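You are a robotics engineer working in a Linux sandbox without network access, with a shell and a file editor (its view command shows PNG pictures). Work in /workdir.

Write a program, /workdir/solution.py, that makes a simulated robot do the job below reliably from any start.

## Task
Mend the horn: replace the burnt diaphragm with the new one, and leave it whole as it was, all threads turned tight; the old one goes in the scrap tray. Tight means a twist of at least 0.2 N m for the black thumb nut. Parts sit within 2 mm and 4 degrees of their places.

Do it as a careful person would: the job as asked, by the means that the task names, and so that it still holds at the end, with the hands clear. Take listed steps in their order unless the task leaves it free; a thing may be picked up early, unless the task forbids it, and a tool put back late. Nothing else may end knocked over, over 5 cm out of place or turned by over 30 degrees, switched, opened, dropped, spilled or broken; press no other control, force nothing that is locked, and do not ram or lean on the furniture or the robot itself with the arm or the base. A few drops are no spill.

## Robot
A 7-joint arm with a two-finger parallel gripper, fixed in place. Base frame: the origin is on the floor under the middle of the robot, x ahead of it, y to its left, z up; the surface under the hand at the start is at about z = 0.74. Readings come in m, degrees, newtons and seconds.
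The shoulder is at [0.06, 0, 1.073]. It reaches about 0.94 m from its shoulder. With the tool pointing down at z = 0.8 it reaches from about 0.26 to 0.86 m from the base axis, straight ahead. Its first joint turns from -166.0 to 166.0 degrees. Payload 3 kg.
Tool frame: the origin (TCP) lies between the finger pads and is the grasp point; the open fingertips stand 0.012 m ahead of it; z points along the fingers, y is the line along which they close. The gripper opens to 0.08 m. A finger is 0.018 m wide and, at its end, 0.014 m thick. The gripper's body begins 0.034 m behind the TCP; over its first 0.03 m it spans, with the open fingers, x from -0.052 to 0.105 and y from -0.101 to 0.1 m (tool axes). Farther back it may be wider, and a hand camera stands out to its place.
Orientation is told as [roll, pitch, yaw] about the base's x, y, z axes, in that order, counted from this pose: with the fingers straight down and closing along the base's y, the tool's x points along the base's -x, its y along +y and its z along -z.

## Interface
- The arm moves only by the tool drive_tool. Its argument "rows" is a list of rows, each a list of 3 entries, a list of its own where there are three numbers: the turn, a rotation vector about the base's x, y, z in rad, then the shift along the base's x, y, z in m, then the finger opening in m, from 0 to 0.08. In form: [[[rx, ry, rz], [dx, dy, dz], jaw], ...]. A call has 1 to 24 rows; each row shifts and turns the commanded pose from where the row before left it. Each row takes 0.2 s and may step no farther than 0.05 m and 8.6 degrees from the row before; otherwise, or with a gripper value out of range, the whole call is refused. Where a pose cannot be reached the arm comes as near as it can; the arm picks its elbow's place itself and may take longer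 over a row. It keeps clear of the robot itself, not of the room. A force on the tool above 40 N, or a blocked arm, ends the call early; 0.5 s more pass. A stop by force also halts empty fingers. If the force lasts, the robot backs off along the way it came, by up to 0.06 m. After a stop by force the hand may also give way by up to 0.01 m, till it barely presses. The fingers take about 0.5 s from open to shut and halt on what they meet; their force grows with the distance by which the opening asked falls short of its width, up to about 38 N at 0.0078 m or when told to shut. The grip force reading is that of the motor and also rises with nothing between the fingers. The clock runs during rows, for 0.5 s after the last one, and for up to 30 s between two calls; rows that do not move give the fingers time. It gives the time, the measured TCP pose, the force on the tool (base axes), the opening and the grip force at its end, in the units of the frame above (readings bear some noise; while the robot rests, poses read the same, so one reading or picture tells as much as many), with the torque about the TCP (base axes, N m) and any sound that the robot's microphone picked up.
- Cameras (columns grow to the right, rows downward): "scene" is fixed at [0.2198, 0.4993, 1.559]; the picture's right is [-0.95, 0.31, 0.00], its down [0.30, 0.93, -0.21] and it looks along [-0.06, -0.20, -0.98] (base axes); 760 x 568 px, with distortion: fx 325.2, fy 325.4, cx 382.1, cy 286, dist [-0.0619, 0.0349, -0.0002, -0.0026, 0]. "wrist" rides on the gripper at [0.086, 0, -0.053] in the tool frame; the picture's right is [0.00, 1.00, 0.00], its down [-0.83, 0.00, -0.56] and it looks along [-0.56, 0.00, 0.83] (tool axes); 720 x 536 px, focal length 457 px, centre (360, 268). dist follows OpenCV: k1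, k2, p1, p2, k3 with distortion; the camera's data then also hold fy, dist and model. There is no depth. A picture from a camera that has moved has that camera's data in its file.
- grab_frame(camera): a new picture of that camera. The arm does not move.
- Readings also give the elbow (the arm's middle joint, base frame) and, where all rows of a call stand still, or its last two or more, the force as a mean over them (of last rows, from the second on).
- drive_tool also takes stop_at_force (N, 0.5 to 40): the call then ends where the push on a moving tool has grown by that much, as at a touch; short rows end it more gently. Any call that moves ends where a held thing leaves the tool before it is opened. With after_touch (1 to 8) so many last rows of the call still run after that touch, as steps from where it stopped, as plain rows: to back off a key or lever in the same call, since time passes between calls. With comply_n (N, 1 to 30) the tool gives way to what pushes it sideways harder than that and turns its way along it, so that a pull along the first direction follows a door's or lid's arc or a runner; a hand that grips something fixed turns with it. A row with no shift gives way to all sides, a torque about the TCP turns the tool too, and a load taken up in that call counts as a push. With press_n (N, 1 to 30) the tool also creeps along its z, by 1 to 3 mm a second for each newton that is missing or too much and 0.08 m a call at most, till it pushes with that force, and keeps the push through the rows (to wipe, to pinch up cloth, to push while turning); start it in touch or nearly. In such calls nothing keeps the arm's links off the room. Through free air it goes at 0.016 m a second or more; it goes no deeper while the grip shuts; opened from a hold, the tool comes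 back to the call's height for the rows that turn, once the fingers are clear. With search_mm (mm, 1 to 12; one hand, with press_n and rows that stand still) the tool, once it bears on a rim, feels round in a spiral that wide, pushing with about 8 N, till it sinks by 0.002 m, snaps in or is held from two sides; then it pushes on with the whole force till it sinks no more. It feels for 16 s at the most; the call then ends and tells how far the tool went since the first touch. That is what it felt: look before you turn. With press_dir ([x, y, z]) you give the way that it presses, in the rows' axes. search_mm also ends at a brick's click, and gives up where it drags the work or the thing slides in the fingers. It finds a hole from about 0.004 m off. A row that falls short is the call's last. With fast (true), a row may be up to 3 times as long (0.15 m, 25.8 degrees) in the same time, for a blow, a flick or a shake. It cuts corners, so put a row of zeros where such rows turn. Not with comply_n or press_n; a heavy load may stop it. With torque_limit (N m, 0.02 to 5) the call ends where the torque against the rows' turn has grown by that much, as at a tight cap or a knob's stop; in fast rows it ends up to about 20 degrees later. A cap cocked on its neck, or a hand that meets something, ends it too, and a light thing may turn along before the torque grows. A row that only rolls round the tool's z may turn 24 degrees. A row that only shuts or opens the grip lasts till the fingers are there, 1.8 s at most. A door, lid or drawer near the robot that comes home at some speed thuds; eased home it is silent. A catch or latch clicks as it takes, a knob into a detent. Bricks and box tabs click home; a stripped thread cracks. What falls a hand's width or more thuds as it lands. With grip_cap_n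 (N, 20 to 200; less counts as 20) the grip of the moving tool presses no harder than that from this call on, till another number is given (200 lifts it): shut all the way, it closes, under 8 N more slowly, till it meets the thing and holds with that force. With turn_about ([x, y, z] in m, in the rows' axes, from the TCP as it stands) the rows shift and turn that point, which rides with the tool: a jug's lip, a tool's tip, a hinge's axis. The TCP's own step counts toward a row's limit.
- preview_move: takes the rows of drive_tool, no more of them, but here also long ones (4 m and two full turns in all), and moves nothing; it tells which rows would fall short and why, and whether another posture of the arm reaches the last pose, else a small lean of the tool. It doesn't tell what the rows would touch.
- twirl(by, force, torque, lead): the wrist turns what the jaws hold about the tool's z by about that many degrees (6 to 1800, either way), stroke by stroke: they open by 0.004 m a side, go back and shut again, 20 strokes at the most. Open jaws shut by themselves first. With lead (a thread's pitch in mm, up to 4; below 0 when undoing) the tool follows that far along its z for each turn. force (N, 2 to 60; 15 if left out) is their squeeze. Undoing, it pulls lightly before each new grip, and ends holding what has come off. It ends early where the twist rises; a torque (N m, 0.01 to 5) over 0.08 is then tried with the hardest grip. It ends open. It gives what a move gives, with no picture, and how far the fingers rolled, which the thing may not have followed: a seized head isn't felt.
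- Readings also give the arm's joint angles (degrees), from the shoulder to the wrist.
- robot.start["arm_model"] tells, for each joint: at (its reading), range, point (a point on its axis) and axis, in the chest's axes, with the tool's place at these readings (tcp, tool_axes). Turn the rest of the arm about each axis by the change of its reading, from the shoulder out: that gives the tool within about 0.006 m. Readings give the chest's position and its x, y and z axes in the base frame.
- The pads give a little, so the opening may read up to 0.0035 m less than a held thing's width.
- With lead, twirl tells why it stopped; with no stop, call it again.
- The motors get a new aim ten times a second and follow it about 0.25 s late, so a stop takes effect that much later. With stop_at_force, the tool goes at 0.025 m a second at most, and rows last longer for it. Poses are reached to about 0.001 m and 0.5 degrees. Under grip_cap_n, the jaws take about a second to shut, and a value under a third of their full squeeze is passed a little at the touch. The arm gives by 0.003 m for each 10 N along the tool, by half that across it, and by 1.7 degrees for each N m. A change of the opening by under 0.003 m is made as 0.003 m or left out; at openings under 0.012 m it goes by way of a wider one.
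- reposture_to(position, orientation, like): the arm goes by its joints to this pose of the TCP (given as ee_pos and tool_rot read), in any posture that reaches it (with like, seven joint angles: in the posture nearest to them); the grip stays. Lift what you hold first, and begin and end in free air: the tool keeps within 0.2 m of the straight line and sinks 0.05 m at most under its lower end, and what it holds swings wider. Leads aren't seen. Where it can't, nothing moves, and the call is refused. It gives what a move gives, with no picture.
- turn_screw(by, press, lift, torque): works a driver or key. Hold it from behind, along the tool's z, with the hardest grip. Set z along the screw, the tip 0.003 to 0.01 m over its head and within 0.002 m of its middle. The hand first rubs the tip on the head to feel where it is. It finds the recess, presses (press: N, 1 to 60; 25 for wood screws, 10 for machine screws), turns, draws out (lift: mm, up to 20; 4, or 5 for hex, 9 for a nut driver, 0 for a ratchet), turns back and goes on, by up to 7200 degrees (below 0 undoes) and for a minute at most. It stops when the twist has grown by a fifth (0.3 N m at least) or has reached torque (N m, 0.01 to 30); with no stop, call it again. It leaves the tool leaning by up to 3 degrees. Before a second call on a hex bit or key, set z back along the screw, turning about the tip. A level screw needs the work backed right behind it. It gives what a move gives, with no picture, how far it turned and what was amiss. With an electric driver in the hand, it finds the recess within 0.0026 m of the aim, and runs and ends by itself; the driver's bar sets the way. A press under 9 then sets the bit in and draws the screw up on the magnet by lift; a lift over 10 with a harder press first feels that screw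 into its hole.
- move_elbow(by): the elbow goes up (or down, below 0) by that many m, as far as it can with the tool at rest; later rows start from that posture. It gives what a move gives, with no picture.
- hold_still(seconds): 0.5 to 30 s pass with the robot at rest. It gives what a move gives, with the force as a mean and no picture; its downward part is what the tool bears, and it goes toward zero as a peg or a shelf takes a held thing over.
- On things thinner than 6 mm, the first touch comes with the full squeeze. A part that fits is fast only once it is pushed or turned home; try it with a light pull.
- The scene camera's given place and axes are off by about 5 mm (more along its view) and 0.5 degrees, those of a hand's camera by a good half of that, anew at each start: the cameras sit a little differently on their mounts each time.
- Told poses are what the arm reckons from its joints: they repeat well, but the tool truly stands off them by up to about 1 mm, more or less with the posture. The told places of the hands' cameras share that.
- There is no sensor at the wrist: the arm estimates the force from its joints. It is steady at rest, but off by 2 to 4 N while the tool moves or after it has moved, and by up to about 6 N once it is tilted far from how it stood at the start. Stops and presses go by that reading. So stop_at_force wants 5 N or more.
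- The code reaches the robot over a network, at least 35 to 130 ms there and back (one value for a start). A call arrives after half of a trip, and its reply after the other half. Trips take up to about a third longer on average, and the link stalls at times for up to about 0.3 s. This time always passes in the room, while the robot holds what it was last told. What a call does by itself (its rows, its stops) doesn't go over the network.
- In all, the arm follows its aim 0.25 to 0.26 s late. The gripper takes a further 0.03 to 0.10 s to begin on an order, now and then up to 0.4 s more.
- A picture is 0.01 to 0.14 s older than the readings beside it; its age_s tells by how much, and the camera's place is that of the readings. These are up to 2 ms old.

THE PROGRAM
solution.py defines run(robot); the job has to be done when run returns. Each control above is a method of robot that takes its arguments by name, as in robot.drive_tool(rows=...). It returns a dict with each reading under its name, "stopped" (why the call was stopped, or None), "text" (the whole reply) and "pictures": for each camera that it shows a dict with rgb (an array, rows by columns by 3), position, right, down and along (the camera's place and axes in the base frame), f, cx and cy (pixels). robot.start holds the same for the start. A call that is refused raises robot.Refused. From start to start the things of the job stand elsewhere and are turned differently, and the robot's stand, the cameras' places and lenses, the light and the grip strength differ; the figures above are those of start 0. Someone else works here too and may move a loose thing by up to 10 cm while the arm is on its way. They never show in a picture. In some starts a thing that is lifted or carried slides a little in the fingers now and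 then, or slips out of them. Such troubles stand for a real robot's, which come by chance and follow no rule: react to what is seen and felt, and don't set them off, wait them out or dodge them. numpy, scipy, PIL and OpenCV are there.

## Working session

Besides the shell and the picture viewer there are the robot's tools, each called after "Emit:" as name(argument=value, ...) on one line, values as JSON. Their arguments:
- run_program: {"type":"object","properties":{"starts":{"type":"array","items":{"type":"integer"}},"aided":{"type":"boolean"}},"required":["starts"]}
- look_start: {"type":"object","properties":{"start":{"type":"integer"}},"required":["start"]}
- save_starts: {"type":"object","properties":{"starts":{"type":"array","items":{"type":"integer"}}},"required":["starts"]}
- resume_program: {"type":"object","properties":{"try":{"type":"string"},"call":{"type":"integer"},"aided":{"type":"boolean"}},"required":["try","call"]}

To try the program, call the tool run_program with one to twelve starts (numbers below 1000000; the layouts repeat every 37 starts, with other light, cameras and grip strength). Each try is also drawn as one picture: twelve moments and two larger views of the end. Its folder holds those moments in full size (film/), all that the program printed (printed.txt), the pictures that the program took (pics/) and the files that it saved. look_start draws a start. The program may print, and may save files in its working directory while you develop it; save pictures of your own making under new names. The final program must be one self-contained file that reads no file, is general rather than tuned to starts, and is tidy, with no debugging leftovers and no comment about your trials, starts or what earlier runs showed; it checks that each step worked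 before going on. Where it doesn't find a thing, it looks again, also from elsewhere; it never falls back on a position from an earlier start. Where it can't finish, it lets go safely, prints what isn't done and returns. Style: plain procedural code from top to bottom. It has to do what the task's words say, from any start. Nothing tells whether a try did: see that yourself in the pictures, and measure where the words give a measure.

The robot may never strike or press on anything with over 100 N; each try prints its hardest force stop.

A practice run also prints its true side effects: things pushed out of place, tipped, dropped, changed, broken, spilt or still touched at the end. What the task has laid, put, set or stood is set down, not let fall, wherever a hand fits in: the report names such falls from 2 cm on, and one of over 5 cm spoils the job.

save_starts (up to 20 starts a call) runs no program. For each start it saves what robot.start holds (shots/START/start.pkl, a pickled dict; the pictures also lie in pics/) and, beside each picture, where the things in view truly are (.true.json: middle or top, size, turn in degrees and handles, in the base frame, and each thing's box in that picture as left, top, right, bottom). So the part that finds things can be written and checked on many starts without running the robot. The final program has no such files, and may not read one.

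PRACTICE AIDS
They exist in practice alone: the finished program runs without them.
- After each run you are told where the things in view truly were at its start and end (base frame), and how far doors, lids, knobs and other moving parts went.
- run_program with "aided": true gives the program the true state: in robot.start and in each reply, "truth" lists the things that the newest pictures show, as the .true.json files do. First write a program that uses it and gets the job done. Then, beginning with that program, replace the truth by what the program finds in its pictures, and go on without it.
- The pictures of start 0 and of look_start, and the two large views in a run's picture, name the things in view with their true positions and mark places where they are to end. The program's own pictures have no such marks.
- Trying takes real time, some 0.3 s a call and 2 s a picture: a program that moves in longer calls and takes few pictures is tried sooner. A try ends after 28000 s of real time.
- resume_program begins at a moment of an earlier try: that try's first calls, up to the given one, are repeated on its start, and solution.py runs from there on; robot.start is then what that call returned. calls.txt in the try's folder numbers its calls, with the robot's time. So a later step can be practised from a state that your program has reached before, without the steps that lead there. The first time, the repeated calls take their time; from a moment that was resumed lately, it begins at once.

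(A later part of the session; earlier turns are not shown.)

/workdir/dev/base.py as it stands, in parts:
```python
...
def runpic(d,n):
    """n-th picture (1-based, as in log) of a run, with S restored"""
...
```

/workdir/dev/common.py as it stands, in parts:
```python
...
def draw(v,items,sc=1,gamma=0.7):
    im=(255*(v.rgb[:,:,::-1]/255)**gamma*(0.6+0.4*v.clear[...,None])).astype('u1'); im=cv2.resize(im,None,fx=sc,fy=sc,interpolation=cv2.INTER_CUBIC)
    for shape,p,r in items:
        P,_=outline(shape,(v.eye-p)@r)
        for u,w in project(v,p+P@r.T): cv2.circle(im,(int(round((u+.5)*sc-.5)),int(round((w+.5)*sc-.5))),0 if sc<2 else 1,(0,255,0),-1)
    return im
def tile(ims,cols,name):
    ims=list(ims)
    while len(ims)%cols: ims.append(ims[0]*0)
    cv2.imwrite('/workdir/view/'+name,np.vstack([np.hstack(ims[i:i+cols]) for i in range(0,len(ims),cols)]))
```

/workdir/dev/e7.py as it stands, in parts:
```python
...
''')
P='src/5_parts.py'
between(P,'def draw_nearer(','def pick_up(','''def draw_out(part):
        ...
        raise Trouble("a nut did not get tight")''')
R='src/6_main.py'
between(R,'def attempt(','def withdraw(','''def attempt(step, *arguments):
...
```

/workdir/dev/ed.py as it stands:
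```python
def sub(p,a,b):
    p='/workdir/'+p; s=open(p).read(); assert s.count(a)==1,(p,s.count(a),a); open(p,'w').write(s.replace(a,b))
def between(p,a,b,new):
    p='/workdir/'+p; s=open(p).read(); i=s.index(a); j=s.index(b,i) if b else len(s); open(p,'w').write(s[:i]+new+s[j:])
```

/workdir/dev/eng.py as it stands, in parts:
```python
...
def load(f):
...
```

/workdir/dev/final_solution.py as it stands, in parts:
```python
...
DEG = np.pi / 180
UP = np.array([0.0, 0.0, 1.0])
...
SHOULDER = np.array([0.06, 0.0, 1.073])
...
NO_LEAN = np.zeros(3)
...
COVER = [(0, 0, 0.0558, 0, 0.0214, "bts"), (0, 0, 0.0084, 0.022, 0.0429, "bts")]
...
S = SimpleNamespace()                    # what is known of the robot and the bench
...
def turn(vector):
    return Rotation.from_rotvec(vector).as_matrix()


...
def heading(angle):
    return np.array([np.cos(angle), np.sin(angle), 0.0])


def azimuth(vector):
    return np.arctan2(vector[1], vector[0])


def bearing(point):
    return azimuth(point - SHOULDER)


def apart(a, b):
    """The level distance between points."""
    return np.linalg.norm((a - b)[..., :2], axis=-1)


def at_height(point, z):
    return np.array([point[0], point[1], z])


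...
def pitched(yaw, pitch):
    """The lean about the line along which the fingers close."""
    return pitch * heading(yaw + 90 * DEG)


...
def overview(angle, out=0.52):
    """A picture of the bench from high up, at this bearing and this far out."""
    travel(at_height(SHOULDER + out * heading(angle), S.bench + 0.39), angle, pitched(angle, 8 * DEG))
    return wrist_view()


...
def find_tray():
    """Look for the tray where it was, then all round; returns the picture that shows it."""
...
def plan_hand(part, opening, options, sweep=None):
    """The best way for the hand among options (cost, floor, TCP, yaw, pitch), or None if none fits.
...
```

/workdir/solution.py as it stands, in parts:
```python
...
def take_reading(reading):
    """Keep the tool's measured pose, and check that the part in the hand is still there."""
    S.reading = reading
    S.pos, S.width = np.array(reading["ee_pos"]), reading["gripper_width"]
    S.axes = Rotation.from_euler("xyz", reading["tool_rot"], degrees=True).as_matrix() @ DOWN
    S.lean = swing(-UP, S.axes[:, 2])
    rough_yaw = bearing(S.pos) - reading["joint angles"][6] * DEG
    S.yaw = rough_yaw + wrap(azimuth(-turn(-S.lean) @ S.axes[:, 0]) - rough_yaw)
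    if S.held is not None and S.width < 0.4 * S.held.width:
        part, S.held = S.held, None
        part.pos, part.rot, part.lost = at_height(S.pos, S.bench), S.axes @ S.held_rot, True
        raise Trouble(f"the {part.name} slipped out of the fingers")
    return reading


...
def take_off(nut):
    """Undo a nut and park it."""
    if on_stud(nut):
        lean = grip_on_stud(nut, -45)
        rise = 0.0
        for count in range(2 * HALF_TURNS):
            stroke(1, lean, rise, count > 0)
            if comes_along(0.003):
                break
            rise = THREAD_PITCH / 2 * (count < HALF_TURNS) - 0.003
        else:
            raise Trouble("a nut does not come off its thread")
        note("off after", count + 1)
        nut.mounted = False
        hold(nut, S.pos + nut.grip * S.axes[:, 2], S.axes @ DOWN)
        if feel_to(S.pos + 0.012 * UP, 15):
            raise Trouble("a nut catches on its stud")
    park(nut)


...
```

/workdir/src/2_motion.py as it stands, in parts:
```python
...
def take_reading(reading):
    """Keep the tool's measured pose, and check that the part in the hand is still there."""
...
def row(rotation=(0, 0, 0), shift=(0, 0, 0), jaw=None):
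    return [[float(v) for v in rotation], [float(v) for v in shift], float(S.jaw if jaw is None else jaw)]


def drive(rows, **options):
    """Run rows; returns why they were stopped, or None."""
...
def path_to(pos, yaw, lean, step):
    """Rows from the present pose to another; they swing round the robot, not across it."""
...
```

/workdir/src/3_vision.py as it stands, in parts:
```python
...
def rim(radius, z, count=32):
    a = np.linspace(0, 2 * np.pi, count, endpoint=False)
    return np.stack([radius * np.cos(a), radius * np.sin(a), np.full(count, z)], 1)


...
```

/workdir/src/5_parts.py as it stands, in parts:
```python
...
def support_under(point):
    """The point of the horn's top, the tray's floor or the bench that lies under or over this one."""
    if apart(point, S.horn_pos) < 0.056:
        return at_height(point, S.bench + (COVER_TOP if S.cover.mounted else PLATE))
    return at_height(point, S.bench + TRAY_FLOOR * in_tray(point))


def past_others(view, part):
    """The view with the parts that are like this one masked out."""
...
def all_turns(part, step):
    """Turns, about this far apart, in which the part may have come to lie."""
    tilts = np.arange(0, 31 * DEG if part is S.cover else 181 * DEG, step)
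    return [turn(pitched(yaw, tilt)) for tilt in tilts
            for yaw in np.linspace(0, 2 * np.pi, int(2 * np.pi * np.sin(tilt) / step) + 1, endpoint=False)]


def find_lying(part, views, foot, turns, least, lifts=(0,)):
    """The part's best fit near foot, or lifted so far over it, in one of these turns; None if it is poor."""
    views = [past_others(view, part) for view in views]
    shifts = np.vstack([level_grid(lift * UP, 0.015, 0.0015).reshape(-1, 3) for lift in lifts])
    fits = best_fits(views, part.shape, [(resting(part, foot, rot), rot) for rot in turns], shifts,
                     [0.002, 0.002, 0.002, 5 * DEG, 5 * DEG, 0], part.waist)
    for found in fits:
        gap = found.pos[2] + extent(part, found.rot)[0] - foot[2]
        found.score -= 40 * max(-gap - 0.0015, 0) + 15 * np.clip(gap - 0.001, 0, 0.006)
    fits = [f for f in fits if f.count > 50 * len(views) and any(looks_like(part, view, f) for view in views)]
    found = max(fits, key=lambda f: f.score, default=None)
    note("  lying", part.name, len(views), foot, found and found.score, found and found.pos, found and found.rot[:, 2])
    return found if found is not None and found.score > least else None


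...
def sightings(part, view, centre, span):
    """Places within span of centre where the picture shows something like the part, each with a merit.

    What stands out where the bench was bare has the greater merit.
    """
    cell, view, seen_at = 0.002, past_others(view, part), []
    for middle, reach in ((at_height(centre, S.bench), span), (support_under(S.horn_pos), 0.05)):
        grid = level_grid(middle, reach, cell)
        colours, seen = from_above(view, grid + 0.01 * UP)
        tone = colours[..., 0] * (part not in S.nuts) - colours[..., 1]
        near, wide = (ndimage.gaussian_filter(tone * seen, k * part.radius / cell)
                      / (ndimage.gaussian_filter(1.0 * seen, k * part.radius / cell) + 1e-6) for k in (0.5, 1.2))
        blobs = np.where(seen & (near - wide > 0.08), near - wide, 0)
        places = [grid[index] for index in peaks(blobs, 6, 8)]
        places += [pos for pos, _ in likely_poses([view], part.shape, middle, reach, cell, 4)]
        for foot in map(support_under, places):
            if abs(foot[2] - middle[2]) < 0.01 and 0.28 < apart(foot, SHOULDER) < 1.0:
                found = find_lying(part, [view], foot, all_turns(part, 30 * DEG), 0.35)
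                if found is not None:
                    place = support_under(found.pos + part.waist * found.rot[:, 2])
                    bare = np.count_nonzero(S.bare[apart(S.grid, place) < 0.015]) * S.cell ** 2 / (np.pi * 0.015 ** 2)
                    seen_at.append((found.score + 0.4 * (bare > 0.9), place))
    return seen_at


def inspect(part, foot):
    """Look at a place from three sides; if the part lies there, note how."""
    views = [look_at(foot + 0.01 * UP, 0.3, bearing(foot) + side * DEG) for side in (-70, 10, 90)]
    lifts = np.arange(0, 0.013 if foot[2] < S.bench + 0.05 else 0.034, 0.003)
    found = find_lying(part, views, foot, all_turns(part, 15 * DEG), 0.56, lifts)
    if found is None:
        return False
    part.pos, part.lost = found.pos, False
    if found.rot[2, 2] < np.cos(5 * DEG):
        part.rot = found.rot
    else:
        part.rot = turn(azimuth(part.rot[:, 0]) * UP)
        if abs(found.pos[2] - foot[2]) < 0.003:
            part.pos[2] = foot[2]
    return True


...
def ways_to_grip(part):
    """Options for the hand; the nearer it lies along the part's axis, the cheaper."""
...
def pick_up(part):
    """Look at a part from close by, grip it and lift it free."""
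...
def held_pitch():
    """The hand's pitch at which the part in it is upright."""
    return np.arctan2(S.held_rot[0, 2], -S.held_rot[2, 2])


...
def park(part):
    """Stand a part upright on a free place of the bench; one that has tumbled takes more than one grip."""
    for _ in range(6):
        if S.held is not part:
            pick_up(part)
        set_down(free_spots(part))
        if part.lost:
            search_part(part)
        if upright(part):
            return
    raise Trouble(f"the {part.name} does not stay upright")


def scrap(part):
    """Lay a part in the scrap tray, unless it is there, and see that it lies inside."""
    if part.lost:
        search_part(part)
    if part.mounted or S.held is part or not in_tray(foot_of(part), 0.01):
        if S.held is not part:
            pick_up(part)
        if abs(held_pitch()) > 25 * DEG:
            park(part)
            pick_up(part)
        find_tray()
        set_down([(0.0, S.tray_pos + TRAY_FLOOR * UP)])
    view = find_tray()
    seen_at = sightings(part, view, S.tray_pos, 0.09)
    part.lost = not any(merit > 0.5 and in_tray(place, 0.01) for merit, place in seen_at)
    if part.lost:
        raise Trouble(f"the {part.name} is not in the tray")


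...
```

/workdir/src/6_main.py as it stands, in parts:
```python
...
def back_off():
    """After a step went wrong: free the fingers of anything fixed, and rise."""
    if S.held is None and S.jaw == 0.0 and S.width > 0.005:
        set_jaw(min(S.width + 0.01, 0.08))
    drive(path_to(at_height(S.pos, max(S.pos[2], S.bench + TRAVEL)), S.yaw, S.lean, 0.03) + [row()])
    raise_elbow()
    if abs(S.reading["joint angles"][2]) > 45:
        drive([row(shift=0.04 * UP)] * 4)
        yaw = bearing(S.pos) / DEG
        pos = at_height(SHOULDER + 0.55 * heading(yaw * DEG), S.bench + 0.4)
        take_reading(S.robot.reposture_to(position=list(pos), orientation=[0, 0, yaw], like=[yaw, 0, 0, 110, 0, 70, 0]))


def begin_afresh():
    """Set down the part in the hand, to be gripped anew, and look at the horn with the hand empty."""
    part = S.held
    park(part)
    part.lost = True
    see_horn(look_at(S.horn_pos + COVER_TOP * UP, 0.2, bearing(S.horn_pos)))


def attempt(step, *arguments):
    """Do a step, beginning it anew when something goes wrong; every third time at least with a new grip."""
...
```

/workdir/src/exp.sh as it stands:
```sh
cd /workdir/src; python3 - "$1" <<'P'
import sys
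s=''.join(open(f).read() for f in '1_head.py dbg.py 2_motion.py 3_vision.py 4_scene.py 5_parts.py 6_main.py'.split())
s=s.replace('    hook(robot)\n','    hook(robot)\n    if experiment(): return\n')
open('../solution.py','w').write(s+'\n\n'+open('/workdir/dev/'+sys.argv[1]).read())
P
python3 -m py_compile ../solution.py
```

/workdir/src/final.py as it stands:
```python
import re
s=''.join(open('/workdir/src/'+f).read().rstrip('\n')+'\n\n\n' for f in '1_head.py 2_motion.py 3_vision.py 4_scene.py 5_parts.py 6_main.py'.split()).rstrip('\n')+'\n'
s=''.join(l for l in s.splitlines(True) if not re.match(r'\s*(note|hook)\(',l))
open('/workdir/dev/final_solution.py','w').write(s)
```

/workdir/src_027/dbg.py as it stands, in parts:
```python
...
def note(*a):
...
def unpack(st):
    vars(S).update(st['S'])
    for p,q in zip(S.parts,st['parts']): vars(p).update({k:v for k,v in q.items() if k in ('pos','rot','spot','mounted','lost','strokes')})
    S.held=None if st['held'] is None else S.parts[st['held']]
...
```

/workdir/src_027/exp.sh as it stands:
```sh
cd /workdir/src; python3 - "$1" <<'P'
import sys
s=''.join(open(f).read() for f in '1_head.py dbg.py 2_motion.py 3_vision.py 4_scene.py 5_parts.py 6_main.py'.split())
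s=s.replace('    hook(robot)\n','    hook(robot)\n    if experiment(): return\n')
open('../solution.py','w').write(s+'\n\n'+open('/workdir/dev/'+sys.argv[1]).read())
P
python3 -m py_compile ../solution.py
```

```bash
cd /workdir; cat dev/common.py; cat > dev/t26.py <<'E'
exec(open('/workdir/dev/base.py').read())
d='033_start219'
ims=[]
for n in (27,28,29):
    v=runpic(d,n); ims.append(cv2.resize((np.exp(v.log)-12).clip(0,255).astype(np.uint8),None,fx=.6,fy=.6))
cv2.imwrite('/workdir/dev/t26.png',np.hstack(ims)[...,::-1])
print([t for t in v.truth if 'cover' in t['name']])
E
python3 dev/t26.py; grep -n 'PIC\|lying' runs/033_start219/log.txt | awk '/PIC 27 /{f=1} f' | head -30 | cut -c1-150
```

```text
import pickle,json,sys,time,glob
exec(open('/workdir/src/1_head.py').read()); exec(open('/workdir/src/3_vision.py').read())
np.set_printoptions(precision=4,suppress=True,linewidth=200)
def note(*a): print(*a)
def loadpic(f):
    p=json.load(open(f[:-4]+'.json')); p['rgb']=cv2.imread(f)[:,:,::-1].copy(); return p
def wview(f,width=0.08,cam=np.zeros(6),ee=None):
    p=loadpic(f); v=make_view(p)
    A=np.array([[0,1,0],[-0.8263,0,-0.5633],[-0.5633,0,0.8263]]).T
    S.axes=v.axes@A.T; S.pos=v.eye-S.axes@CAMERA; S.width=width; S.camera=cam
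    if ee: S.pos=np.array(ee[0]); S.axes=Rotation.from_euler('xyz',ee[1],degrees=True).as_matrix()@DOWN
    S.robot=SimpleNamespace(grab_frame=lambda camera:{'pictures':{'wrist':p}})
    v=wrist_view(); v.rgb=p['rgb']; v.name=f; v.tool=(S.pos,S.axes); return v
def draw(v,items,sc=1,gamma=0.7):
    im=(255*(v.rgb[:,:,::-1]/255)**gamma*(0.6+0.4*v.clear[...,None])).astype('u1'); im=cv2.resize(im,None,fx=sc,fy=sc,interpolation=cv2.INTER_CUBIC)
    for shape,p,r in items:
        P,_=outline(shape,(v.eye-p)@r)
        for u,w in project(v,p+P@r.T): cv2.circle(im,(int(round((u+.5)*sc-.5)),int(round((w+.5)*sc-.5))),0 if sc<2 else 1,(0,255,0),-1)
    return im
def tile(ims,cols,name):
    ims=list(ims)
    while len(ims)%cols: ims.append(ims[0]*0)
    cv2.imwrite('/workdir/view/'+name,np.vstack([np.hstack(ims[i:i+cols]) for i in range(0,len(ims),cols)]))
[{'name': 'driver cover', 'centre': [0.369, 0.554, 0.8], 'size': [0.112, 0.112, 0.044], 'yaw': -51.0, 'tilt': 65, 'foot_top_z': [0.723, 0.877]}]
351:    PIC 27 held None
353:  lying cover 1 [0.5276, 0.593, 0.7402] 0.2492 [0.5527, 0.5983, 0.7683] [-0.456, -0.2224, 0.8618]
354:  lying cover 1 [0.2316, 0.599, 0.7442] 0.3153 [0.2317, 0.5773, 0.7713] [-0.0767, 0.4638, 0.8826]
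355:  lying cover 1 [0.3716, 0.567, 0.7402] 0.3604 [0.3868, 0.5607, 0.7674] [-0.415, -0.2157, 0.8839]
356:  lying cover 1 [0.5116, 0.603, 0.7402] 0.2497 [0.4907, 0.5931, 0.7679] [0.2934, 0.3776, 0.8783]
357:  lying cover 1 [0.4554, 0.546, 0.8322] 0.3852 [0.4432, 0.5382, 0.831] [-0.0101, 0.0041, 0.9999]
358:  lying cover 1 [0.4334, 0.53, 0.8322] 0.3253 [0.4267, 0.5349, 0.8614] [-0.0649, -0.5102, 0.8576]
359:  lying cover 1 [0.4334, 0.564, 0.8322] 0.2469 [0.4379, 0.5702, 0.86] [0.3141, -0.3804, 0.8699]
360:  lying cover 1 [0.4494, 0.564, 0.8322] 0.2432 [0.4376, 0.57, 0.8607] [0.3156, -0.384, 0.8677]
361:  lying cover 1 [0.4794, 0.552, 0.8322] 0.2053 [0.4601, 0.5707, 0.8597] [0.2704, -0.3901, 0.8802]
363:    PIC 28 held None
365:  lying cover 1 [0.4616, 0.739, 0.7402] 0.2958 [0.4481, 0.7463, 0.7678] [0.4623, -0.017, 0.8866]
366:  lying cover 1 [0.3116, 0.795, 0.7402] 0.3546 [0.2963, 0.7867, 0.7685] [0.5298, 0.0352, 0.8474]
367:  lying cover 1 [0.4694, 0.542, 0.8322] 0.2831 [0.4582, 0.5497, 0.8621] [-0.1072, -0.4692, 0.8766]
368:  lying cover 1 [0.4774, 0.572, 0.8322] 0.1671 [0.4768, 0.5701, 0.8602] [0.3218, -0.3718, 0.8707]
369:  lying cover 1 [0.4234, 0.54, 0.8322] 0.2279 [0.4341, 0.5229, 0.8613] [-0.1249, 0.5242, 0.8424]
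370:  lying cover 1 [0.4814, 0.508, 0.8322] 0.2605 [0.4632, 0.5222, 0.8621] [0.4756, 0.0369, 0.8789]
372:    PIC 29 held None
374:  lying cover 1 [0.6373, 0.381, 0.7402] 0.2508 [0.6592, 0.3666, 0.7677] [-0.1837, 0.4664, 0.8653]
375:  lying cover 1 [0.1053, 0.611, 0.7402] 0.2202 [0.111, 0.6256, 0.7671] [0.3113, -0.3705, 0.8751]
376:  lying cover 1 [0.4573, 0.803, 0.7402] 0.3746 [0.4706, 0.7801, 0.7693] [-0.49, 0.2597, 0.8321]
377:  lying cover 1 [0.6173, 0.377, 0.7402] 0.2499 [0.6234, 0.3711, 0.7684] [-0.4975, 0.1077, 0.8608]
378:  lying cover 1 [0.2333, 0.599, 0.7442] 0.3375 [0.2377, 0.585, 0.7704] [0.2939, 0.3206, 0.9005]
379:  lying cover 1 [0.4614, 0.546, 0.8322] 0.4027 [0.4507, 0.5384, 0.8336] [-0.0295, 0.0747, 0.9968]
380:  lying cover 1 [0.4454, 0.53, 0.8322] 0.385 [0.4503, 0.5397, 0.8607] [-0.4071, -0.2738, 0.8714]
381:  lying cover 1 [0.4594, 0.536, 0.8322] 0.387 [0.4505, 0.5374, 0.8341] [-0.0631, 0.0854, 0.9943]
382:  lying cover 1 [0.4674, 0.568, 0.8322] 0.2608 [0.4742, 0.5743, 0.8607] [-0.1321, -0.4781, 0.8683]
383:  lying cover 1 [0.4434, 0.51, 0.8322] 0.399 [0.4494, 0.5316, 0.8593] [-0.3359, -0.2806, 0.8991]
385:    PIC 30 held None
387:  lying cover 1 [0.5379, 0.5796, 0.7402] 0.2534 [0.548, 0.5905, 0.7685] [-0.1761, -0.4933, 0.8518]
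```

View /workdir/dev/t26.png

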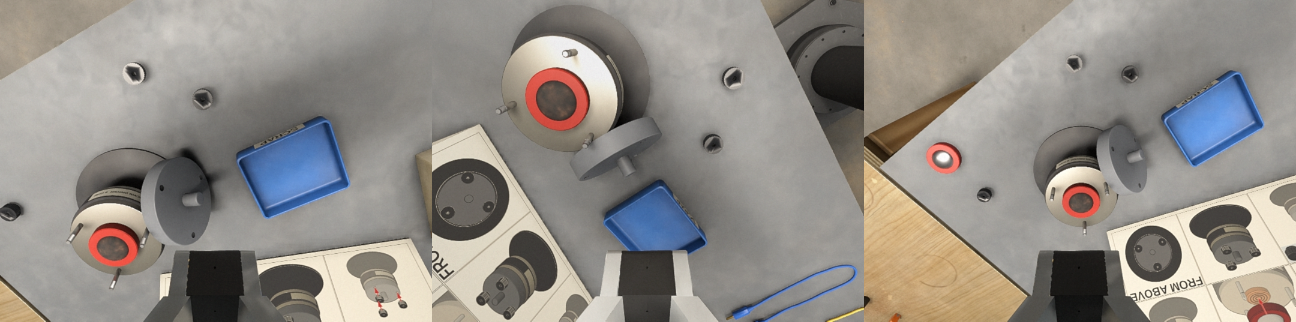

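```bash
cd /workdir; cp -r src src_033; python3 - <<'E'
import sys; sys.path.insert(0,'dev')
from ed import sub
sub('src/5_parts.py','''    tilts = np.arange(0, 31 * DEG if part is S.cover else 181 * DEG, step)''','''    tilts = np.arange(0, 76 * DEG if part is S.cover else 181 * DEG, step)''')
sub('src/5_parts.py','''        for foot in map(support_under, places):
            if abs(foot[2] - middle[2]) < 0.01 and 0.28 < apart(foot, SHOULDER) < 1.0:
''','''        if part is S.cover:     # it may lean against the horn
            places += list(S.horn_pos + rim(0.105, 0, 20))
        for foot in map(support_under, places):
            if abs(foot[2] - middle[2]) < 0.01 and apart(foot, SHOULDER) > 0.28 and apart(foot, S.horn_pos) < 0.5:
''')
E
cat > dev/t26.py <<'E'
exec(open('/workdir/dev/base.py').read())
d='033_start219'
st=pickle.load(open(f'/workdir/runs/{d}/state_196.pkl','rb'))
V=[]
for n in (27,28,29,30):
    v=runpic(d,n); V.append(v)
    for k in ('bare','grid','cell','tall'): setattr(S,k,st['S'][k])
    S.cover.lost=True; t=time.time()
    s=sightings(S.cover,v,S.cover.pos,0.25); print(n,'%.1fs'%(time.time()-t),[(round(m,2),p[:2]) for m,p in sorted(s,key=lambda x:-x[0])[:4]])
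foot=sorted(s,key=lambda x:-x[0])[0][1]
f=find_lying(S.cover,V[:3],foot,all_turns(S.cover,15*DEG),0.3,np.arange(0,0.013,0.003)); print(f.score,f.pos+0.022*f.rot[:,2],f.rot[:,2])
S.cover.pos,S.cover.rot=f.pos,f.rot
w=plan_hand(S.cover,0.04,ways_to_grip(S.cover)); print(w and (w.cost,w.pos,(w.yaw-bearing(w.pos))/DEG,w.pitch/DEG), f.pos+0.033*f.rot[:,2])
E
python3 dev/t26.py
```

```text
27 3.1s [(np.float64(0.46), array([0.36  , 0.5533])), (np.float64(0.45), array([0.4561, 0.6464])), (np.float64(0.41), array([0.431 , 0.6474])), (np.float64(0.39), array([0.4428, 0.5383]))]
28 2.8s [(np.float64(0.41), array([0.4454, 0.7382])), (np.float64(0.35), array([0.3138, 0.7879]))]
29 3.1s [(np.float64(0.52), array([0.4463, 0.7566])), (np.float64(0.4), array([0.4497, 0.5408])), (np.float64(0.4), array([0.4383, 0.5223])), (np.float64(0.39), array([0.4218, 0.7404]))]
30 3.2s [(np.float64(0.87), array([0.5309, 0.4527])), (np.float64(0.76), array([0.5617, 0.4746])), (np.float64(0.76), array([0.3602, 0.553 ])), (np.float64(0.59), array([0.36  , 0.5506]))]Traceback (most recent call last):
  File "/workdir/dev/t26.py", line 11, in <module>
    f=find_lying(S.cover,V[:3],foot,all_turns(S.cover,15*DEG),0.3,np.arange(0,0.013,0.003)); print(f.score,f.pos+0.022*f.rot[:,2],f.rot[:,2])
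                                                                                                   ^^^^^^^
AttributeError: 'NoneType' object has no attribute 'score'
```

```bash
cd /workdir; cat > dev/t26.py <<'E'
exec(open('/workdir/dev/base.py').read())
d='033_start219'
st=pickle.load(open(f'/workdir/runs/{d}/state_196.pkl','rb'))
V=[];ims=[]
for n in (27,28,29,30,31,32):
    v=runpic(d,n); V.append(v)
    for k in ('bare','grid','cell','tall'): setattr(S,k,st['S'][k])
    S.cover.lost=True; t=time.time(); out=[]
    for a in np.arange(0,360,15)*DEG:
        f=find_lying(S.cover,[v],S.horn_pos+0.105*heading(a),[turn(pitched(a+b*DEG,65*DEG)) for b in (-5,5)],0.1)
        if f: out.append((round(float(f.score),2),round(a/DEG),f))
    out.sort(key=lambda o:-o[0]); print(n,[o[:2] for o in out[:5]],'%.1fs'%(time.time()-t)); f=out[0][2]
    ims.append(cv2.resize(draw(v,[(COVER,f.pos,f.rot)]),None,fx=.7,fy=.7))
tile(ims,3,'t26.png')
for W in (V[:3],V[3:]):
  f=find_lying(S.cover,W,np.array([0.36,0.553,S.bench]),all_turns(S.cover,15*DEG),0.3,np.arange(0,0.013,0.003)); print(f.score,f.pos+0.022*f.rot[:,2],f.rot[:,2])
S.cover.pos,S.cover.rot=f.pos,f.rot
w=plan_hand(S.cover,0.04,ways_to_grip(S.cover)); print(w and (w.cost,w.pos,(w.yaw-bearing(w.pos))/DEG,w.pitch/DEG), f.pos+0.033*f.rot[:,2])
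E
python3 dev/t26.py
```

```text
27 [(0.76, 180), (0.33, 90), (0.26, 75), (0.26, 135), (0.24, 30)] 1.2s
28 [(0.7, 180), (0.2, 30), (0.2, 90), (0.18, 165), (0.16, 75)] 1.1s
29 [(0.63, 180), (0.33, 240), (0.28, 60), (0.25, 165), (0.24, 0)] 1.2s
30 [(0.79, 180), (0.43, 315), (0.34, 165), (0.33, 15), (0.29, 90)] 1.2s
31 [(0.59, 180), (0.44, 150), (0.43, 165), (0.32, 105), (0.31, 195)] 1.2s
32 [] 0.6sTraceback (most recent call last):
  File "/workdir/dev/t26.py", line 12, in <module>
    out.sort(key=lambda o:-o[0]); print(n,[o[:2] for o in out[:5]],'%.1fs'%(time.time()-t)); f=out[0][2]
                                                                                               ~~~^^^
IndexError: list index out of range
```

View /workdir/view/t26.png

```text
The path /workdir/view/t26.png does not exist. Please provide a valid path.
```

```bash
cd /workdir; cp src_033/5_parts.py src/5_parts.py; python3 - <<'E'
import sys; sys.path.insert(0,'dev')
from ed import sub,between
sub('src/5_parts.py','''def find_lying(part, views''','''def leaning(foot):
    """The cover's turn if it stands on its edge at foot and leans against the horn."""
    return turn(pitched(azimuth(foot - S.horn_pos), 65 * DEG))


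def find_lying(part, views''')
sub('src/5_parts.py','''    cell, view, seen_at = 0.002, past_others(view, part), []
''','''    cell, view, guesses, seen_at = 0.002, past_others(view, part), [], []
''')
between('src/5_parts.py','''        for foot in map(support_under, places):''','''    return seen_at''','''        guesses += [(foot, all_turns(part, 30 * DEG)) for foot in map(support_under, places)
                    if abs(foot[2] - middle[2]) < 0.01]
    if part is S.cover:
        guesses += [(foot, [leaning(foot)]) for foot in S.horn_pos + rim(0.105, 0, 36)]
    for foot, turns in guesses:
        if apart(foot, SHOULDER) > 0.28 and apart(foot, S.horn_pos) < 0.5:
            found = find_lying(part, [view], foot, turns, 0.35)
            if found is not None:
                place = support_under(found.pos + part.waist * found.rot[:, 2])
                bare = np.count_nonzero(S.bare[apart(S.grid, place) < 0.015]) * S.cell ** 2 / (np.pi * 0.015 ** 2)
                seen_at.append((found.score + 0.4 * (bare > 0.9), place))
''')
sub('src/5_parts.py','''    found = find_lying(part, views, foot, all_turns(part, 15 * DEG), 0.56, lifts)
''','''    turns = all_turns(part, 15 * DEG) + [leaning(foot)] * (part is S.cover)
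    found = find_lying(part, views, foot, turns, 0.56, lifts)
''')
between('src/6_main.py','''        drive([row(shift=0.04 * UP)] * 4)''','''def begin_afresh''','''        yaw = S.reading["joint angles"][0]
        pos = at_height(SHOULDER + 0.55 * heading(yaw * DEG), S.bench + 0.4)
        drive(path_to(at_height(S.pos, pos[2]), S.yaw, S.lean, 0.03) + [row()])
        drive(path_to(pos, yaw * DEG, NO_LEAN, 0.03) + [row()])
        take_reading(S.robot.reposture_to(position=list(pos), orientation=[0, 0, yaw], like=[yaw, 0, 0, 110, 0, 70, 0]))


''')
E
cat dev/x5.py dev/x6.py | head -50; grep -n '' runs/033_start219/calls.txt | awk -F'[ :]+' '$0 ~ /45[0-3]\./' | head; grep '580\.\|581\.' runs/033_start224/calls.txt; ls runs/033_start224/*.pkl
python3 - <<'E'
import json,glob,numpy as np
# how far the new diaphragm and tray lie from the horn over all layouts
ds=[]
for f in glob.glob('/workdir/shots/*/pics/*scene.true.json'):
    T=json.load(open(f)); T=T if isinstance(T,list) else T.get('things',T)
    g={t['name']:t for t in T if 'centre' in t}
    if 'horn driver' in g: ds.append([np.hypot(*(np.array(g[k]['centre'])-g['horn driver']['centre'])[:2]) if k in g else np.nan for k in ('diaphragm','scrap tray')])
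print(len(ds),np.nanmax(ds,0))
E
```

```text
def experiment():
    real=globals()['mount']; D.pushed=False
    def push():
        part=S.new; b=bearing(part.pos); best=None
        for dist in (0.1,0.085,0.07,0.055,0.04):
            for side in (-20,0,20,40,60):
                d=heading(b+side*DEG); goal=part.pos+dist*d
                if not S.bare[apart(S.grid,goal+0.025*d)<0.008].all(): continue
                if best and apart(goal,SHOULDER)<best[0]: continue
                opts=[]
                for yaw in b+SIDES:
                    for pitch in PITCHES[::2]:
                        axes=tool_axes(yaw,pitched(yaw,pitch))
                        if abs(heading(yaw)@d)<0.93 or axes[:,2]@d<0: continue
                        tip=0.009*np.cos(pitch)+0.012*abs(np.sin(pitch))-0.004
                        opts.append((abs(pitch),at_height(goal,S.bench),goal-(0.029+tip)*d+(finger_depth(pitch)+0.0015)*UP,yaw,pitch))
                w=plan_hand(part,0.0,opts,-(dist+0.012)*d)
                if w: best=(apart(goal,SHOULDER),dist,d,w)
        note('push',best,part.pos,apart(part.pos,SHOULDER))
        if not best: return
        _,dist,d,w=best; start=w.pos-(dist+0.012)*d
        travel(start+0.03*UP,w.yaw,pitched(w.yaw,w.pitch),0.0); wrist_view(); lower_to(start)
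        n=int((dist+0.012)/0.005); drive([row(shift=d*0.005)]*n,stop_at_force=15)
        move(S.pos+0.05*UP-0.02*d)
        note('== pushed',0)
    def fake(part):
        if part is S.new and not D.pushed:
            D.pushed=True; push()
        real(part)
    # keep the loosening short: the parts are taken off for real
    globals()['mount']=fake
    return False
def experiment():
    unpack(pickle.load(open('/workdir/runs/025_start133/state_36.pkl','rb'))); S.jaw=0.0
    part=S.new; search_part(part)
    for press in (0.0015,0.003,0.005):
        start=part.pos; shift=-0.03*heading(bearing(start)+40*DEG)
        way=plan_hand(part,0.0,ways_to_draw(part),shift)
        note(" draw", part.name, part.pos, shift, (way.yaw - bearing(part.pos)) / DEG, way.pitch / DEG, way.cost)
        lean = pitched(way.yaw, way.pitch)
        travel(way.pos + 0.04 * UP, way.yaw, lean, 0.06)
        see_part(part, wrist_view())
        pos = way.pos + part.pos - start
        set_jaw(0.0)
        line_up(pos + 0.012 * UP, way.yaw, lean)
        feel_to(pos - 0.004 * UP, 5)
        note("  touch", (S.pos - pos) * 1e3)
        drive([row(shift=-press*UP),row(),row(),row()])
        wrist_view()
        drive([row(shift=shift / 20)] * 5+[row()]*3)
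207:207 450.4 s drive_tool
208:208 451.4 s drive_tool
209:209 452.9 s drive_tool
210:210 453.0 s grab_frame
725:725 1451.5 s drive_tool
726:726 1451.6 s grab_frame
274 580.3 s drive_tool
275 581.2 s drive_tool
runs/033_start224/pics.pkl
runs/033_start224/state_0.pkl
runs/033_start224/state_129.pkl
runs/033_start224/state_185.pkl
runs/033_start224/state_210.pkl
runs/033_start224/state_29.pkl
runs/033_start224/state_81.pkl
37 [0.28137519 0.31495079]
```

```bash
cd /workdir; cat > dev/x9.py <<'E'
def experiment():
    unpack(pickle.load(open('/workdir/runs/033_start219/state_196.pkl','rb'))); S.jaw=0.0
    S.cover.mounted=False; S.cover.lost=True; S.cover.pos=at_height(S.pos,S.bench); S.cover.rot=S.horn_rot
    for step in [(park,S.cover),(scrap,S.old),(mount,S.new),(mount,S.cover)]:
        note('==',step[0].__name__); attempt(*step)
    return True
E
sh src/exp.sh x9.py
```

```text
(no output)
```

Emit:
resume_program(try="033_start219", call=207, aided=true)

```text
start 219: the program ran to its end; ended at 792 s after 215 calls; force stops 0; side effects: none; picture: runs/034_start219/film.png
truly, at the start (base frame, m): horn driver middle [0.463, 0.553, 0.801], turned -29.0 degrees; diaphragm middle [0.644, 0.383, 0.749], turned 31.0 degrees; driver cover middle [0.463, 0.553, 0.854], turned -29.0 degrees; black thumb nut middle [0.486, 0.593, 0.862], turned -29.0 degrees; black thumb nut middle [0.417, 0.552, 0.862], turned -29.0 degrees; black thumb nut middle [0.486, 0.513, 0.862], turned -29.0 degrees; scrap tray top [0.23, 0.6, 0.744], turned 0.0 degrees
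truly, at the end (base frame, m): horn driver middle [0.464, 0.552, 0.801], turned -30.0 degrees; driver cover middle [0.464, 0.552, 0.854], turned -30.0 degrees; black thumb nut middle [0.299, 0.457, 0.748], turned 27.0 degrees; black thumb nut middle [0.359, 0.393, 0.748], turned 11.0 degrees; burnt diaphragm middle [0.231, 0.6, 0.753], turned -30.0 degrees; scrap tray top [0.23, 0.6, 0.744], turned 0.0 degrees; scrap tray middle [0.23, 0.6, 0.752], turned 0.0 degrees; horn driver leaflet middle [0.327, 0.844, 0.873], turned -15.0 degrees
Setback: the arm fell short: None.
Setback: the new diaphragm has shifted in the fingers.
```

```bash
cd /workdir; grep -v 'lying cover 1\|truth' runs/034_start219/log.txt | sed -e 's/ T\[[^]]*\]//' | cut -c1-200 | head -70; grep -B3 -A3 'shifted in\|fell short' runs/034_start219/log.txt | cut -c1-300
```

```text
== park
 state call 0
   drive 4 {} t451.8 p[0.3254, 0.5466, 1.0457] r[-0.1, -0.3, 67.4] F[-3.5, 0.8, -0.5] w0.0000 g29 J[45, 12, 20, 107, -4, 60, 0]  
 TROUBLE the arm fell short: None
   drive 2 {} t452.7 p[0.3255, 0.5466, 1.0455] r[-0.1, -0.3, 67.4] F[-2.6, 1.1, -1.2] w0.0000 g29 J[45, 12, 20, 107, -4, 60, 0]  
   drive 9 {} t455.1 p[0.5701, 0.4228, 1.0365] r[0.2, 10.2, 40.0] F[-1.2, 1.3, -0.1] w0.0000 g29 J[32, 28, 8, 81, -3, 80, 1]  
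    PIC 1 held None
   drive 12 {} t459.9 p[0.6822, 0.4029, 1.0368] r[0.0, 9.8, 119.8] F[-2.9, 1.1, -1.3] w0.0000 g29 J[25, 40, 15, 65, -20, 77, -77]  
    PIC 2 held None
   drive 11 {} t464.5 p[0.4688, 0.5841, 0.9812] r[-3.9, 0.9, 45.7] F[0.1, 0.1, 0.2] w0.0000 g29 J[49, 35, 8, 80, -9, 66, 14]  
   drive 8 {} t466.7 p[0.2919, 0.6516, 0.9444] r[0.0, 0.5, -6.1] F[-3.2, -0.1, 0.1] w0.0000 g30 J[65, 32, 5, 91, -2, 56, 78]  
    PIC 3 held None
   drive 12 {} t469.8 p[0.3514, 0.5629, 0.9447] r[0.0, 0.0, 74.0] F[-2.7, 0.6, -2.4] w0.0000 g29 J[46, 23, 17, 106, -8, 50, -5]  
    PIC 4 held None
   drive 12 {} t472.9 p[0.4487, 0.6063, 0.943] r[0.2, -0.1, 153.9] F[-2.1, 0.7, -0.6] w0.0000 g29 J[36, 41, 27, 81, -20, 62, -86]  
    PIC 5 held None
  lying cover 3 [0.3743, 0.6429, 0.7402] 0.06781 [0.3979, 0.6079, 0.793] [-0.6524, 0.6322, 0.418]
   drive 15 {} t477.4 p[0.3666, 0.4203, 1.1312] r[-0.1, 8.0, 53.7] F[-2.5, 2.2, -2.3] w0.0000 g29 J[32, -2, 21, 110, 0, 79, 0]  
    PIC 6 held None
   drive 6 {} t481.2 p[0.1865, 0.5047, 1.1299] r[-0.1, 7.8, 76.1] F[-1.5, 1.3, -2.1] w0.0000 g30 J[42, -2, 32, 110, 1, 79, -1]  
    PIC 7 held None
   drive 11 {} t486.2 p[0.5013, 0.2739, 1.1298] r[-0.1, 8.3, 32.0] F[-2.8, 1.3, 0.3] w0.0000 g29 J[20, -2, 11, 110, 0, 79, 0]  
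    PIC 8 held None
   drive 16 {} t492.1 p[-0.0117, 0.5156, 1.1297] r[0.0, 7.6, 97.9] F[-2.9, -0.1, 0.5] w0.0000 g29 J[52, -3, 44, 110, 2, 78, -1]  
    PIC 9 held None
   drive 21 {} t498.1 p[0.5717, 0.0884, 1.1297] r[0.0, 8.2, 9.8] F[-3.0, -0.2, -1.0] w0.0000 g30 J[8, -1, 1, 110, 0, 79, 0]  
    PIC 10 held None
   drive 12 {} t502.5 p[0.2841, 0.3079, 1.1301] r[0.0, 8.0, 54.1] F[-1.1, 0.6, -1.3] w0.0000 g29 J[34, -27, 16, 135, 6, 79, -7]  
    PIC 11 held None
   drive 12 {} t507.4 p[0.327, 0.6604, 0.944] r[0.0, 0.1, -8.6] F[-3.7, 1.0, -1.4] w0.0000 g30 J[50, 38, 21, 84, -15, 60, 84]  
    PIC 12 held None
   drive 12 {} t510.5 p[0.3841, 0.5691, 0.944] r[0.2, -0.3, 72.2] F[-2.1, 2.8, -0.7] w0.0000 g29 J[29, 30, 35, 101, -21, 54, 1]  
    PIC 13 held None
   drive 12 {} t513.6 p[0.4813, 0.6089, 0.9439] r[0.1, 0.1, 151.4] F[-3.3, 2.9, -2.4] w0.0000 g30 J[27, 50, 42, 73, -34, 68, -80]  
    PIC 14 held None
  lying cover 3 [0.4091, 0.6482, 0.7402] 0.123 [0.3948, 0.6573, 0.7546] [0.1366, 0.2111, 0.9679]
   drive 11 {} t517.5 p[0.4295, 0.5738, 0.9439] r[-0.4, 0.0, 77.9] F[-1.3, 0.1, -0.8] w0.0000 g30 J[28, 35, 34, 93, -23, 57, -7]  
   elbow t518.5 p[0.4296, 0.5739, 0.9438] r[-0.4, 0.0, 78.0] F[-2.9, 1.4, -1.4] w0.0000 g30 J[32, 34, 29, 93, -19, 57, -9]  
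   drive 14 {} t521.9 p[0.3673, 0.5239, 0.9441] r[0.3, -0.1, -17.9] F[-2.7, 2.2, -0.6] w0.0000 g29 J[43, 19, 16, 113, -7, 48, 82]  
    PIC 15 held None
   drive 12 {} t525.0 p[0.4065, 0.4251, 0.9446] r[0.0, 0.2, 62.2] F[-1.6, -0.7, -1.2] w0.0000 g30 J[26, 10, 24, 126, -6, 44, -6]  
    PIC 16 held None
   drive 12 {} t528.1 p[0.5115, 0.4478, 0.9441] r[0.0, 0.0, 142.6] F[-2.0, -0.2, -1.3] w0.0000 g29 J[16, 26, 31, 106, -17, 52, -86]  
    PIC 17 held None
  lying cover 3 [0.4456, 0.4988, 0.7402] 0.1519 [0.4543, 0.5144, 0.7552] [0.1754, -0.2277, 0.9578]
   drive 13 {} t532.4 p[0.152, 0.3685, 1.1298] r[-0.3, 7.9, 75.8] F[-2.5, 1.8, -0.2] w0.0000 g29 J[30, -35, 38, 134, 18, 82, -18]  
    PIC 18 held None
   drive 9 {} t537.2 p[0.3829, 0.2008, 1.13] r[0.2, 8.4, 31.9] F[-2.7, 0.8, -0.2] w0.0000 g30 J[7, -28, 20, 134, 9, 80, -8]  
    PIC 19 held None
   drive 12 {} t543.4 p[0.0068, 0.3762, 1.1299] r[-0.1, 7.5, 97.9] F[-1.4, 1.1, -0.1] w0.0000 g29 J[55, -34, 35, 135, 17, 81, -16]  
    PIC 20 held None
   drive 12 {} t547.7 p[0.1842, 0.5219, 0.9931] r[-2.2, 0.6, 19.8] F[-1.5, 0.5, -0.9] w0.0000 g29 J[29, 6, 47, 124, -6, 53, 61]  
   elbow t548.6 p[0.1839, 0.5218, 0.9932] r[-2.2, 0.5, 19.9] F[-1.4, 0.4, -0.8] w0.0000 g29 J[29, 6, 47, 124, -6, 53, 61]  
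   drive 5 {} t550.2 p[0.274, 0.553, 0.9442] r[0.2, 0.1, -8.9] F[-2.5, 1.8, -0.4] w0.0000 g30 J[33, 20, 37, 116, -16, 48, 88]  
    PIC 21 held None
   drive 12 {} t553.3 p[0.3276, 0.4614, 0.9447] r[0.2, 0.0, 71.5] F[-0.4, 1.3, 0.6] w0.0000 g30 J[8, 12, 52, 129, -13, 44, -2]  
    PIC 22 held None
   drive 12 {} t556.4 p[0.4276, 0.5004, 0.9436] r[0.0, -0.1, 151.3] F[-2.1, -0.2, -1.7] w0.0000 g29 J[4, 33, 54, 108, -32, 55, -76]  
    PIC 23 held None
  lying cover 3 [0.355, 0.5403, 0.7402] 0.3421 [0.3865, 0.5518, 0.7955] [-0.9008, -0.0471, 0.4316]
   drive 12 {} t560.5 p[0.3544, 0.5391, 0.9433] r[0.0, 0.0, 71.4] F[-1.3, -0.2, -0.3] w0.0000 g29 J[21, 26, 42, 111, -22, 51, 4]  
   elbow t561.6 p[0.3544, 0.5392, 0.9432] r[0.0, 0.0, 71.5] F[-3.8, 2.4, -0.7] w0.0000 g29 J[29, 23, 34, 111, -16, 50, 0]  
   drive 12 {} t564.5 p[0.2773, 0.5673, 0.9446] r[0.1, 0.1, -8.5] F[0.6, 1.6, -0.9] w0.0000 g30 J[46, 20, 23, 113, -10, 48, 84]  
    PIC 24 held None
   drive 12 {} t567.6 p[0.3334, 0.4749, 0.9441] r[0.1, 0.1, 71.9] F[-1.4, 1.1, -2.7] w0.0000 g30 J[27, 11, 33, 126, -8, 44, -5]  
    PIC 25 held None
   drive 12 {} t570.7 p[0.4323, 0.5155, 0.9439] r[-0.1, 0.0, 151.6] F[-3.8, 1.3, -2.0] w0.0000 g29 J[19, 28, 39, 106, -22, 53, -83]  
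    PIC 26 held None
  lying cover 3 [0.3594, 0.5547, 0.7402] 0.705 [0.3896, 0.5517, 0.7909] [-0.9016, 0.045, 0.4302]
 pick cover [0.3896, 0.5517, 0.7909] [-0.9016, 0.045, 0.4302] 118 56 0.6185
== park
 state call 0
   drive 4 {} t451.8 p[0.3254, 0.5466, 1.0457] r[-0.1, -0.3, 67.4] F[-3.5, 0.8, -0.5] T[-0.07, -0.39, -0.04] w0.0000 g29 J[45, 12, 20, 107, -4, 60, 0]  
 TROUBLE the arm fell short: None
   drive 2 {} t452.7 p[0.3255, 0.5466, 1.0455] r[-0.1, -0.3, 67.4] F[-2.6, 1.1, -1.2] T[-0.09, -0.32, -0.06] w0.0000 g29 J[45, 12, 20, 107, -4, 60, 0]  
   drive 9 {} t455.1 p[0.5701, 0.4228, 1.0365] r[0.2, 10.2, 40.0] F[-1.2, 1.3, -0.1] T[-0.13, -0.09, 0.03] w0.0000 g29 J[32, 28, 8, 81, -3, 80, 1]  
    PIC 1 held None
--
    PIC 36 held new diaphragm
      truth horn[0.464, 0.552, 0.802] y-30 t0; diap[0.463, 0.552, 0.895] y49 t0; cove[0.103, 0.458, 0.762] y-82 t0; nut[0.299, 0.457, 0.748] y27 t0; nut[0.359, 0.393, 0.748] y11 t0; nut[0.639, 0.481, 0.748] y30 t0; tray[0.23, 0.6, 0.752] y0 t0;
  held new diaphragm 0.8029 182 [-0.41, 0.024, 22.3319] [0.1831, -0.1303, -57.2953] -3.673e-06
 TROUBLE the new diaphragm has shifted in the fingers
   drive 2 {} t682.9 p[0.4633, 0.5512, 0.9256] r[-0.3, -0.2, 59.8] F[-0.7, 1.0, -1.2] T[-0.1, -0.11, -0.01] w0.0560 g40 J[39, 33, 16, 94, -11, 53, 1]  
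 set down new diaphragm [0.5392, 0.3963, 0.7402] 40 0.1831 0 -4.285
   drive 8 {} t685.5 p[0.5387, 0.3959, 0.9244] r[0.0, 0.4, 79.6] F[-1.4, 0.8, -2.6] T[-0.13, -0.01, -0.04] w0.0560 g40 J[22, 23, 18, 110, -10, 47, -33]  
```

```bash
cd /workdir; cat > dev/x10.py <<'E'
def experiment():
    unpack(pickle.load(open('/workdir/runs/033_start224/state_210.pkl','rb'))); S.jaw=0.0; take_reading(S.robot.start)
    back_off(); note('after',S.reading); overview(bearing(S.horn_pos))
    return True
E
sh src/exp.sh x10.py
```

```text
(no output)
```

Emit:
resume_program(try="033_start224", call=274, aided=true)

```text
start 224: the program ran to its end; ended at 597 s after 8 calls; force stops 0; side effects: hd burnt on the floor; hd burnt was dropped, not set down; picture: runs/035_start224/film.png
truly, at the start (base frame, m): horn driver middle [0.445, 0.652, 0.801], turned 5.0 degrees; diaphragm middle [0.371, 0.478, 0.749], turned -16.0 degrees; driver cover middle [0.445, 0.652, 0.854], turned 5.0 degrees; black thumb nut middle [0.441, 0.698, 0.862], turned 5.0 degrees; black thumb nut middle [0.407, 0.625, 0.862], turned 5.0 degrees; black thumb nut middle [0.487, 0.632, 0.862], turned 5.0 degrees; scrap tray top [0.18, 0.65, 0.744], turned 0.0 degrees; scrap tray middle [0.18, 0.65, 0.752], turned 0.0 degrees
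truly, at the end (base frame, m): horn driver middle [0.445, 0.651, 0.802], turned 5.0 degrees; diaphragm middle [0.371, 0.478, 0.749], turned -16.0 degrees; driver cover middle [0.589, 0.508, 0.762], turned -51.0 degrees; black thumb nut middle [0.289, 0.543, 0.748], turned 103.0 degrees; black thumb nut middle [0.473, 0.463, 0.748], turned 34.0 degrees; black thumb nut middle [0.273, 0.467, 0.748], turned 50.0 degrees; scrap tray top [0.18, 0.656, 0.744], turned -1.0 degrees
```

```bash
cd /workdir; grep -v truth runs/035_start224/log.txt | cut -c1-200
```

```text
   drive 2 {} t581.2 p[-0.3217, 0.3036, 0.9449] r[-0.3, 0.1, 67.5] F[0.1, -0.8, -1.1] T[0.05, 0.02, -0.09] w0.0000 g35 J[55, 60, 93, 132, -65, 73, 117]  
   elbow t582.1 p[-0.3217, 0.3036, 0.9449] r[-0.3, 0.1, 67.5] F[0.1, -0.9, -1.1] T[0.07, 0.04, -0.09] w0.0000 g35 J[55, 60, 93, 132, -65, 73, 117]  
   drive 8 {} t584.3 p[-0.3214, 0.3034, 1.1407] r[-0.3, 0.1, 67.5] F[0.5, 0.4, -0.8] T[-0.09, 0.09, -0.01] w0.0000 g35 J[60, 68, 117, 116, -57, 102, 118]  
   drive 24 {} t589.6 p[0.2656, 0.5005, 1.1399] r[0.2, -0.1, 57.3] F[0.3, 1.5, -0.2] T[-0.18, 0.16, -0.06] w0.0000 g35 J[1, 81, 119, 106, -71, 114, 56]  
   drive 5 {} t591.2 p[0.3724, 0.4528, 1.1404] r[0.1, -0.1, 55.6] F[0.3, -0.3, 1.5] T[0.11, 0.16, -0.14] w0.0000 g35 J[-9, 82, 119, 104, -73, 116, 45]  
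after t595.5 p[0.3723, 0.4532, 1.1403] r[0.0, 0.0, 55.4] F[0.9, 0.9, -1.5] T[-0.12, 0.19, -0.12] w0.0000 g35 J[39, -2, 15, 110, 0, 71, 0]  
   drive 3 {} t596.6 p[0.3244, 0.447, 1.1304] r[-0.1, 8.1, 59.4] F[0.0, 0.4, 0.3] T[0.11, 0.06, -0.07] w0.0000 g35 J[41, -2, 17, 110, 0, 79, 0]  
    PIC 1 held None
```

```bash
cd /workdir; python3 - <<'E'
import glob,re
n=0
for f in sorted(glob.glob('runs/*/log.txt')):
    L=open(f).read().split('\n')
    sol=open(f.replace('log.txt','solution.py')).read()
    for i,l in enumerate(L):
        if 'slipped out' in l and not any('FAULT' in x for x in L[max(i-3,0):i]):
            prev=[x for x in L[:i] if x.startswith('   drive')]
            # drives since grip
            k=max(j for j,x in enumerate(L[:i]) if x.startswith(' pick') or x.startswith('off after') or j==0)
            ps=[re.search(r't([\d.]+) p\[([^\]]*)\]',x).groups() for x in prev[-3:]]
            print(f[5:-8],l[9:30],'exp' if 'def experiment' in sol else '',' | '.join('%s z%s'%(a,b.split(', ')[2]) for a,b in ps), re.findall(r'heard: [^\']*',prev[-1]))
E
python3 - <<'E'
import glob,re,numpy as np
mv=[]
for f in sorted(glob.glob('/workdir/runs/*/log.txt')):
    T=[eval(x) for x in re.findall(r'tray(\[[^\]]*\])',open(f).read()) if x.count(',')==2]
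    if len(T)>3:
        T=np.array(T)[:,:2]; d=np.linalg.norm(T-T[0],axis=1).max(); mv.append(d)
        if d>0.015: print(f,d)
print(len(mv))
E
```

```text
017_start13 the thumb nut slipped  130.6 z0.8901 | 132.0 z0.9257 | 135.6 z0.9257 ['heard: thud']
017_start13 the thumb nut slipped  249.7 z0.8907 | 251.1 z0.925 | 253.7 z0.9249 ['heard: thud']
017_start28 the new diaphragm sli  451.7 z0.9259 | 454.5 z0.9258 | 456.2 z0.8061 []
032_start217 the new diaphragm sli  512.2 z0.7536 | 513.8 z0.7664 | 515.6 z0.9253 ['heard: thud']
033_start221 the thumb nut slipped exp 282.8 z0.9249 | 285.7 z0.9245 | 286.9 z0.8703 ['heard: thud']
69
```

```bash
cd /workdir; python3 - <<'E'
import sys; sys.path.insert(0,'dev')
from ed import sub,between
sub('src/5_parts.py','''        if S.held is not part:
            pick_up(part)
        if abs(held_pitch()) > 25 * DEG:
            park(part)
            pick_up(part)
        find_tray()
''','''        find_tray()
        if S.held is not part:
            pick_up(part)
        if abs(held_pitch()) > 25 * DEG:
            park(part)
            pick_up(part)
''')
E
python3 src/final.py; python3 dev/lint.py dev/final_solution.py; awk 'length>120{print FILENAME": "FNR": "length}' dev/final_solution.py; cp dev/final_solution.py solution.py; python3 -m py_compile solution.py; md5sum solution.py
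```

```text
unused top ['run']
S stored never read []
7f80f23a70361f133c08c519d10183db  solution.py
```

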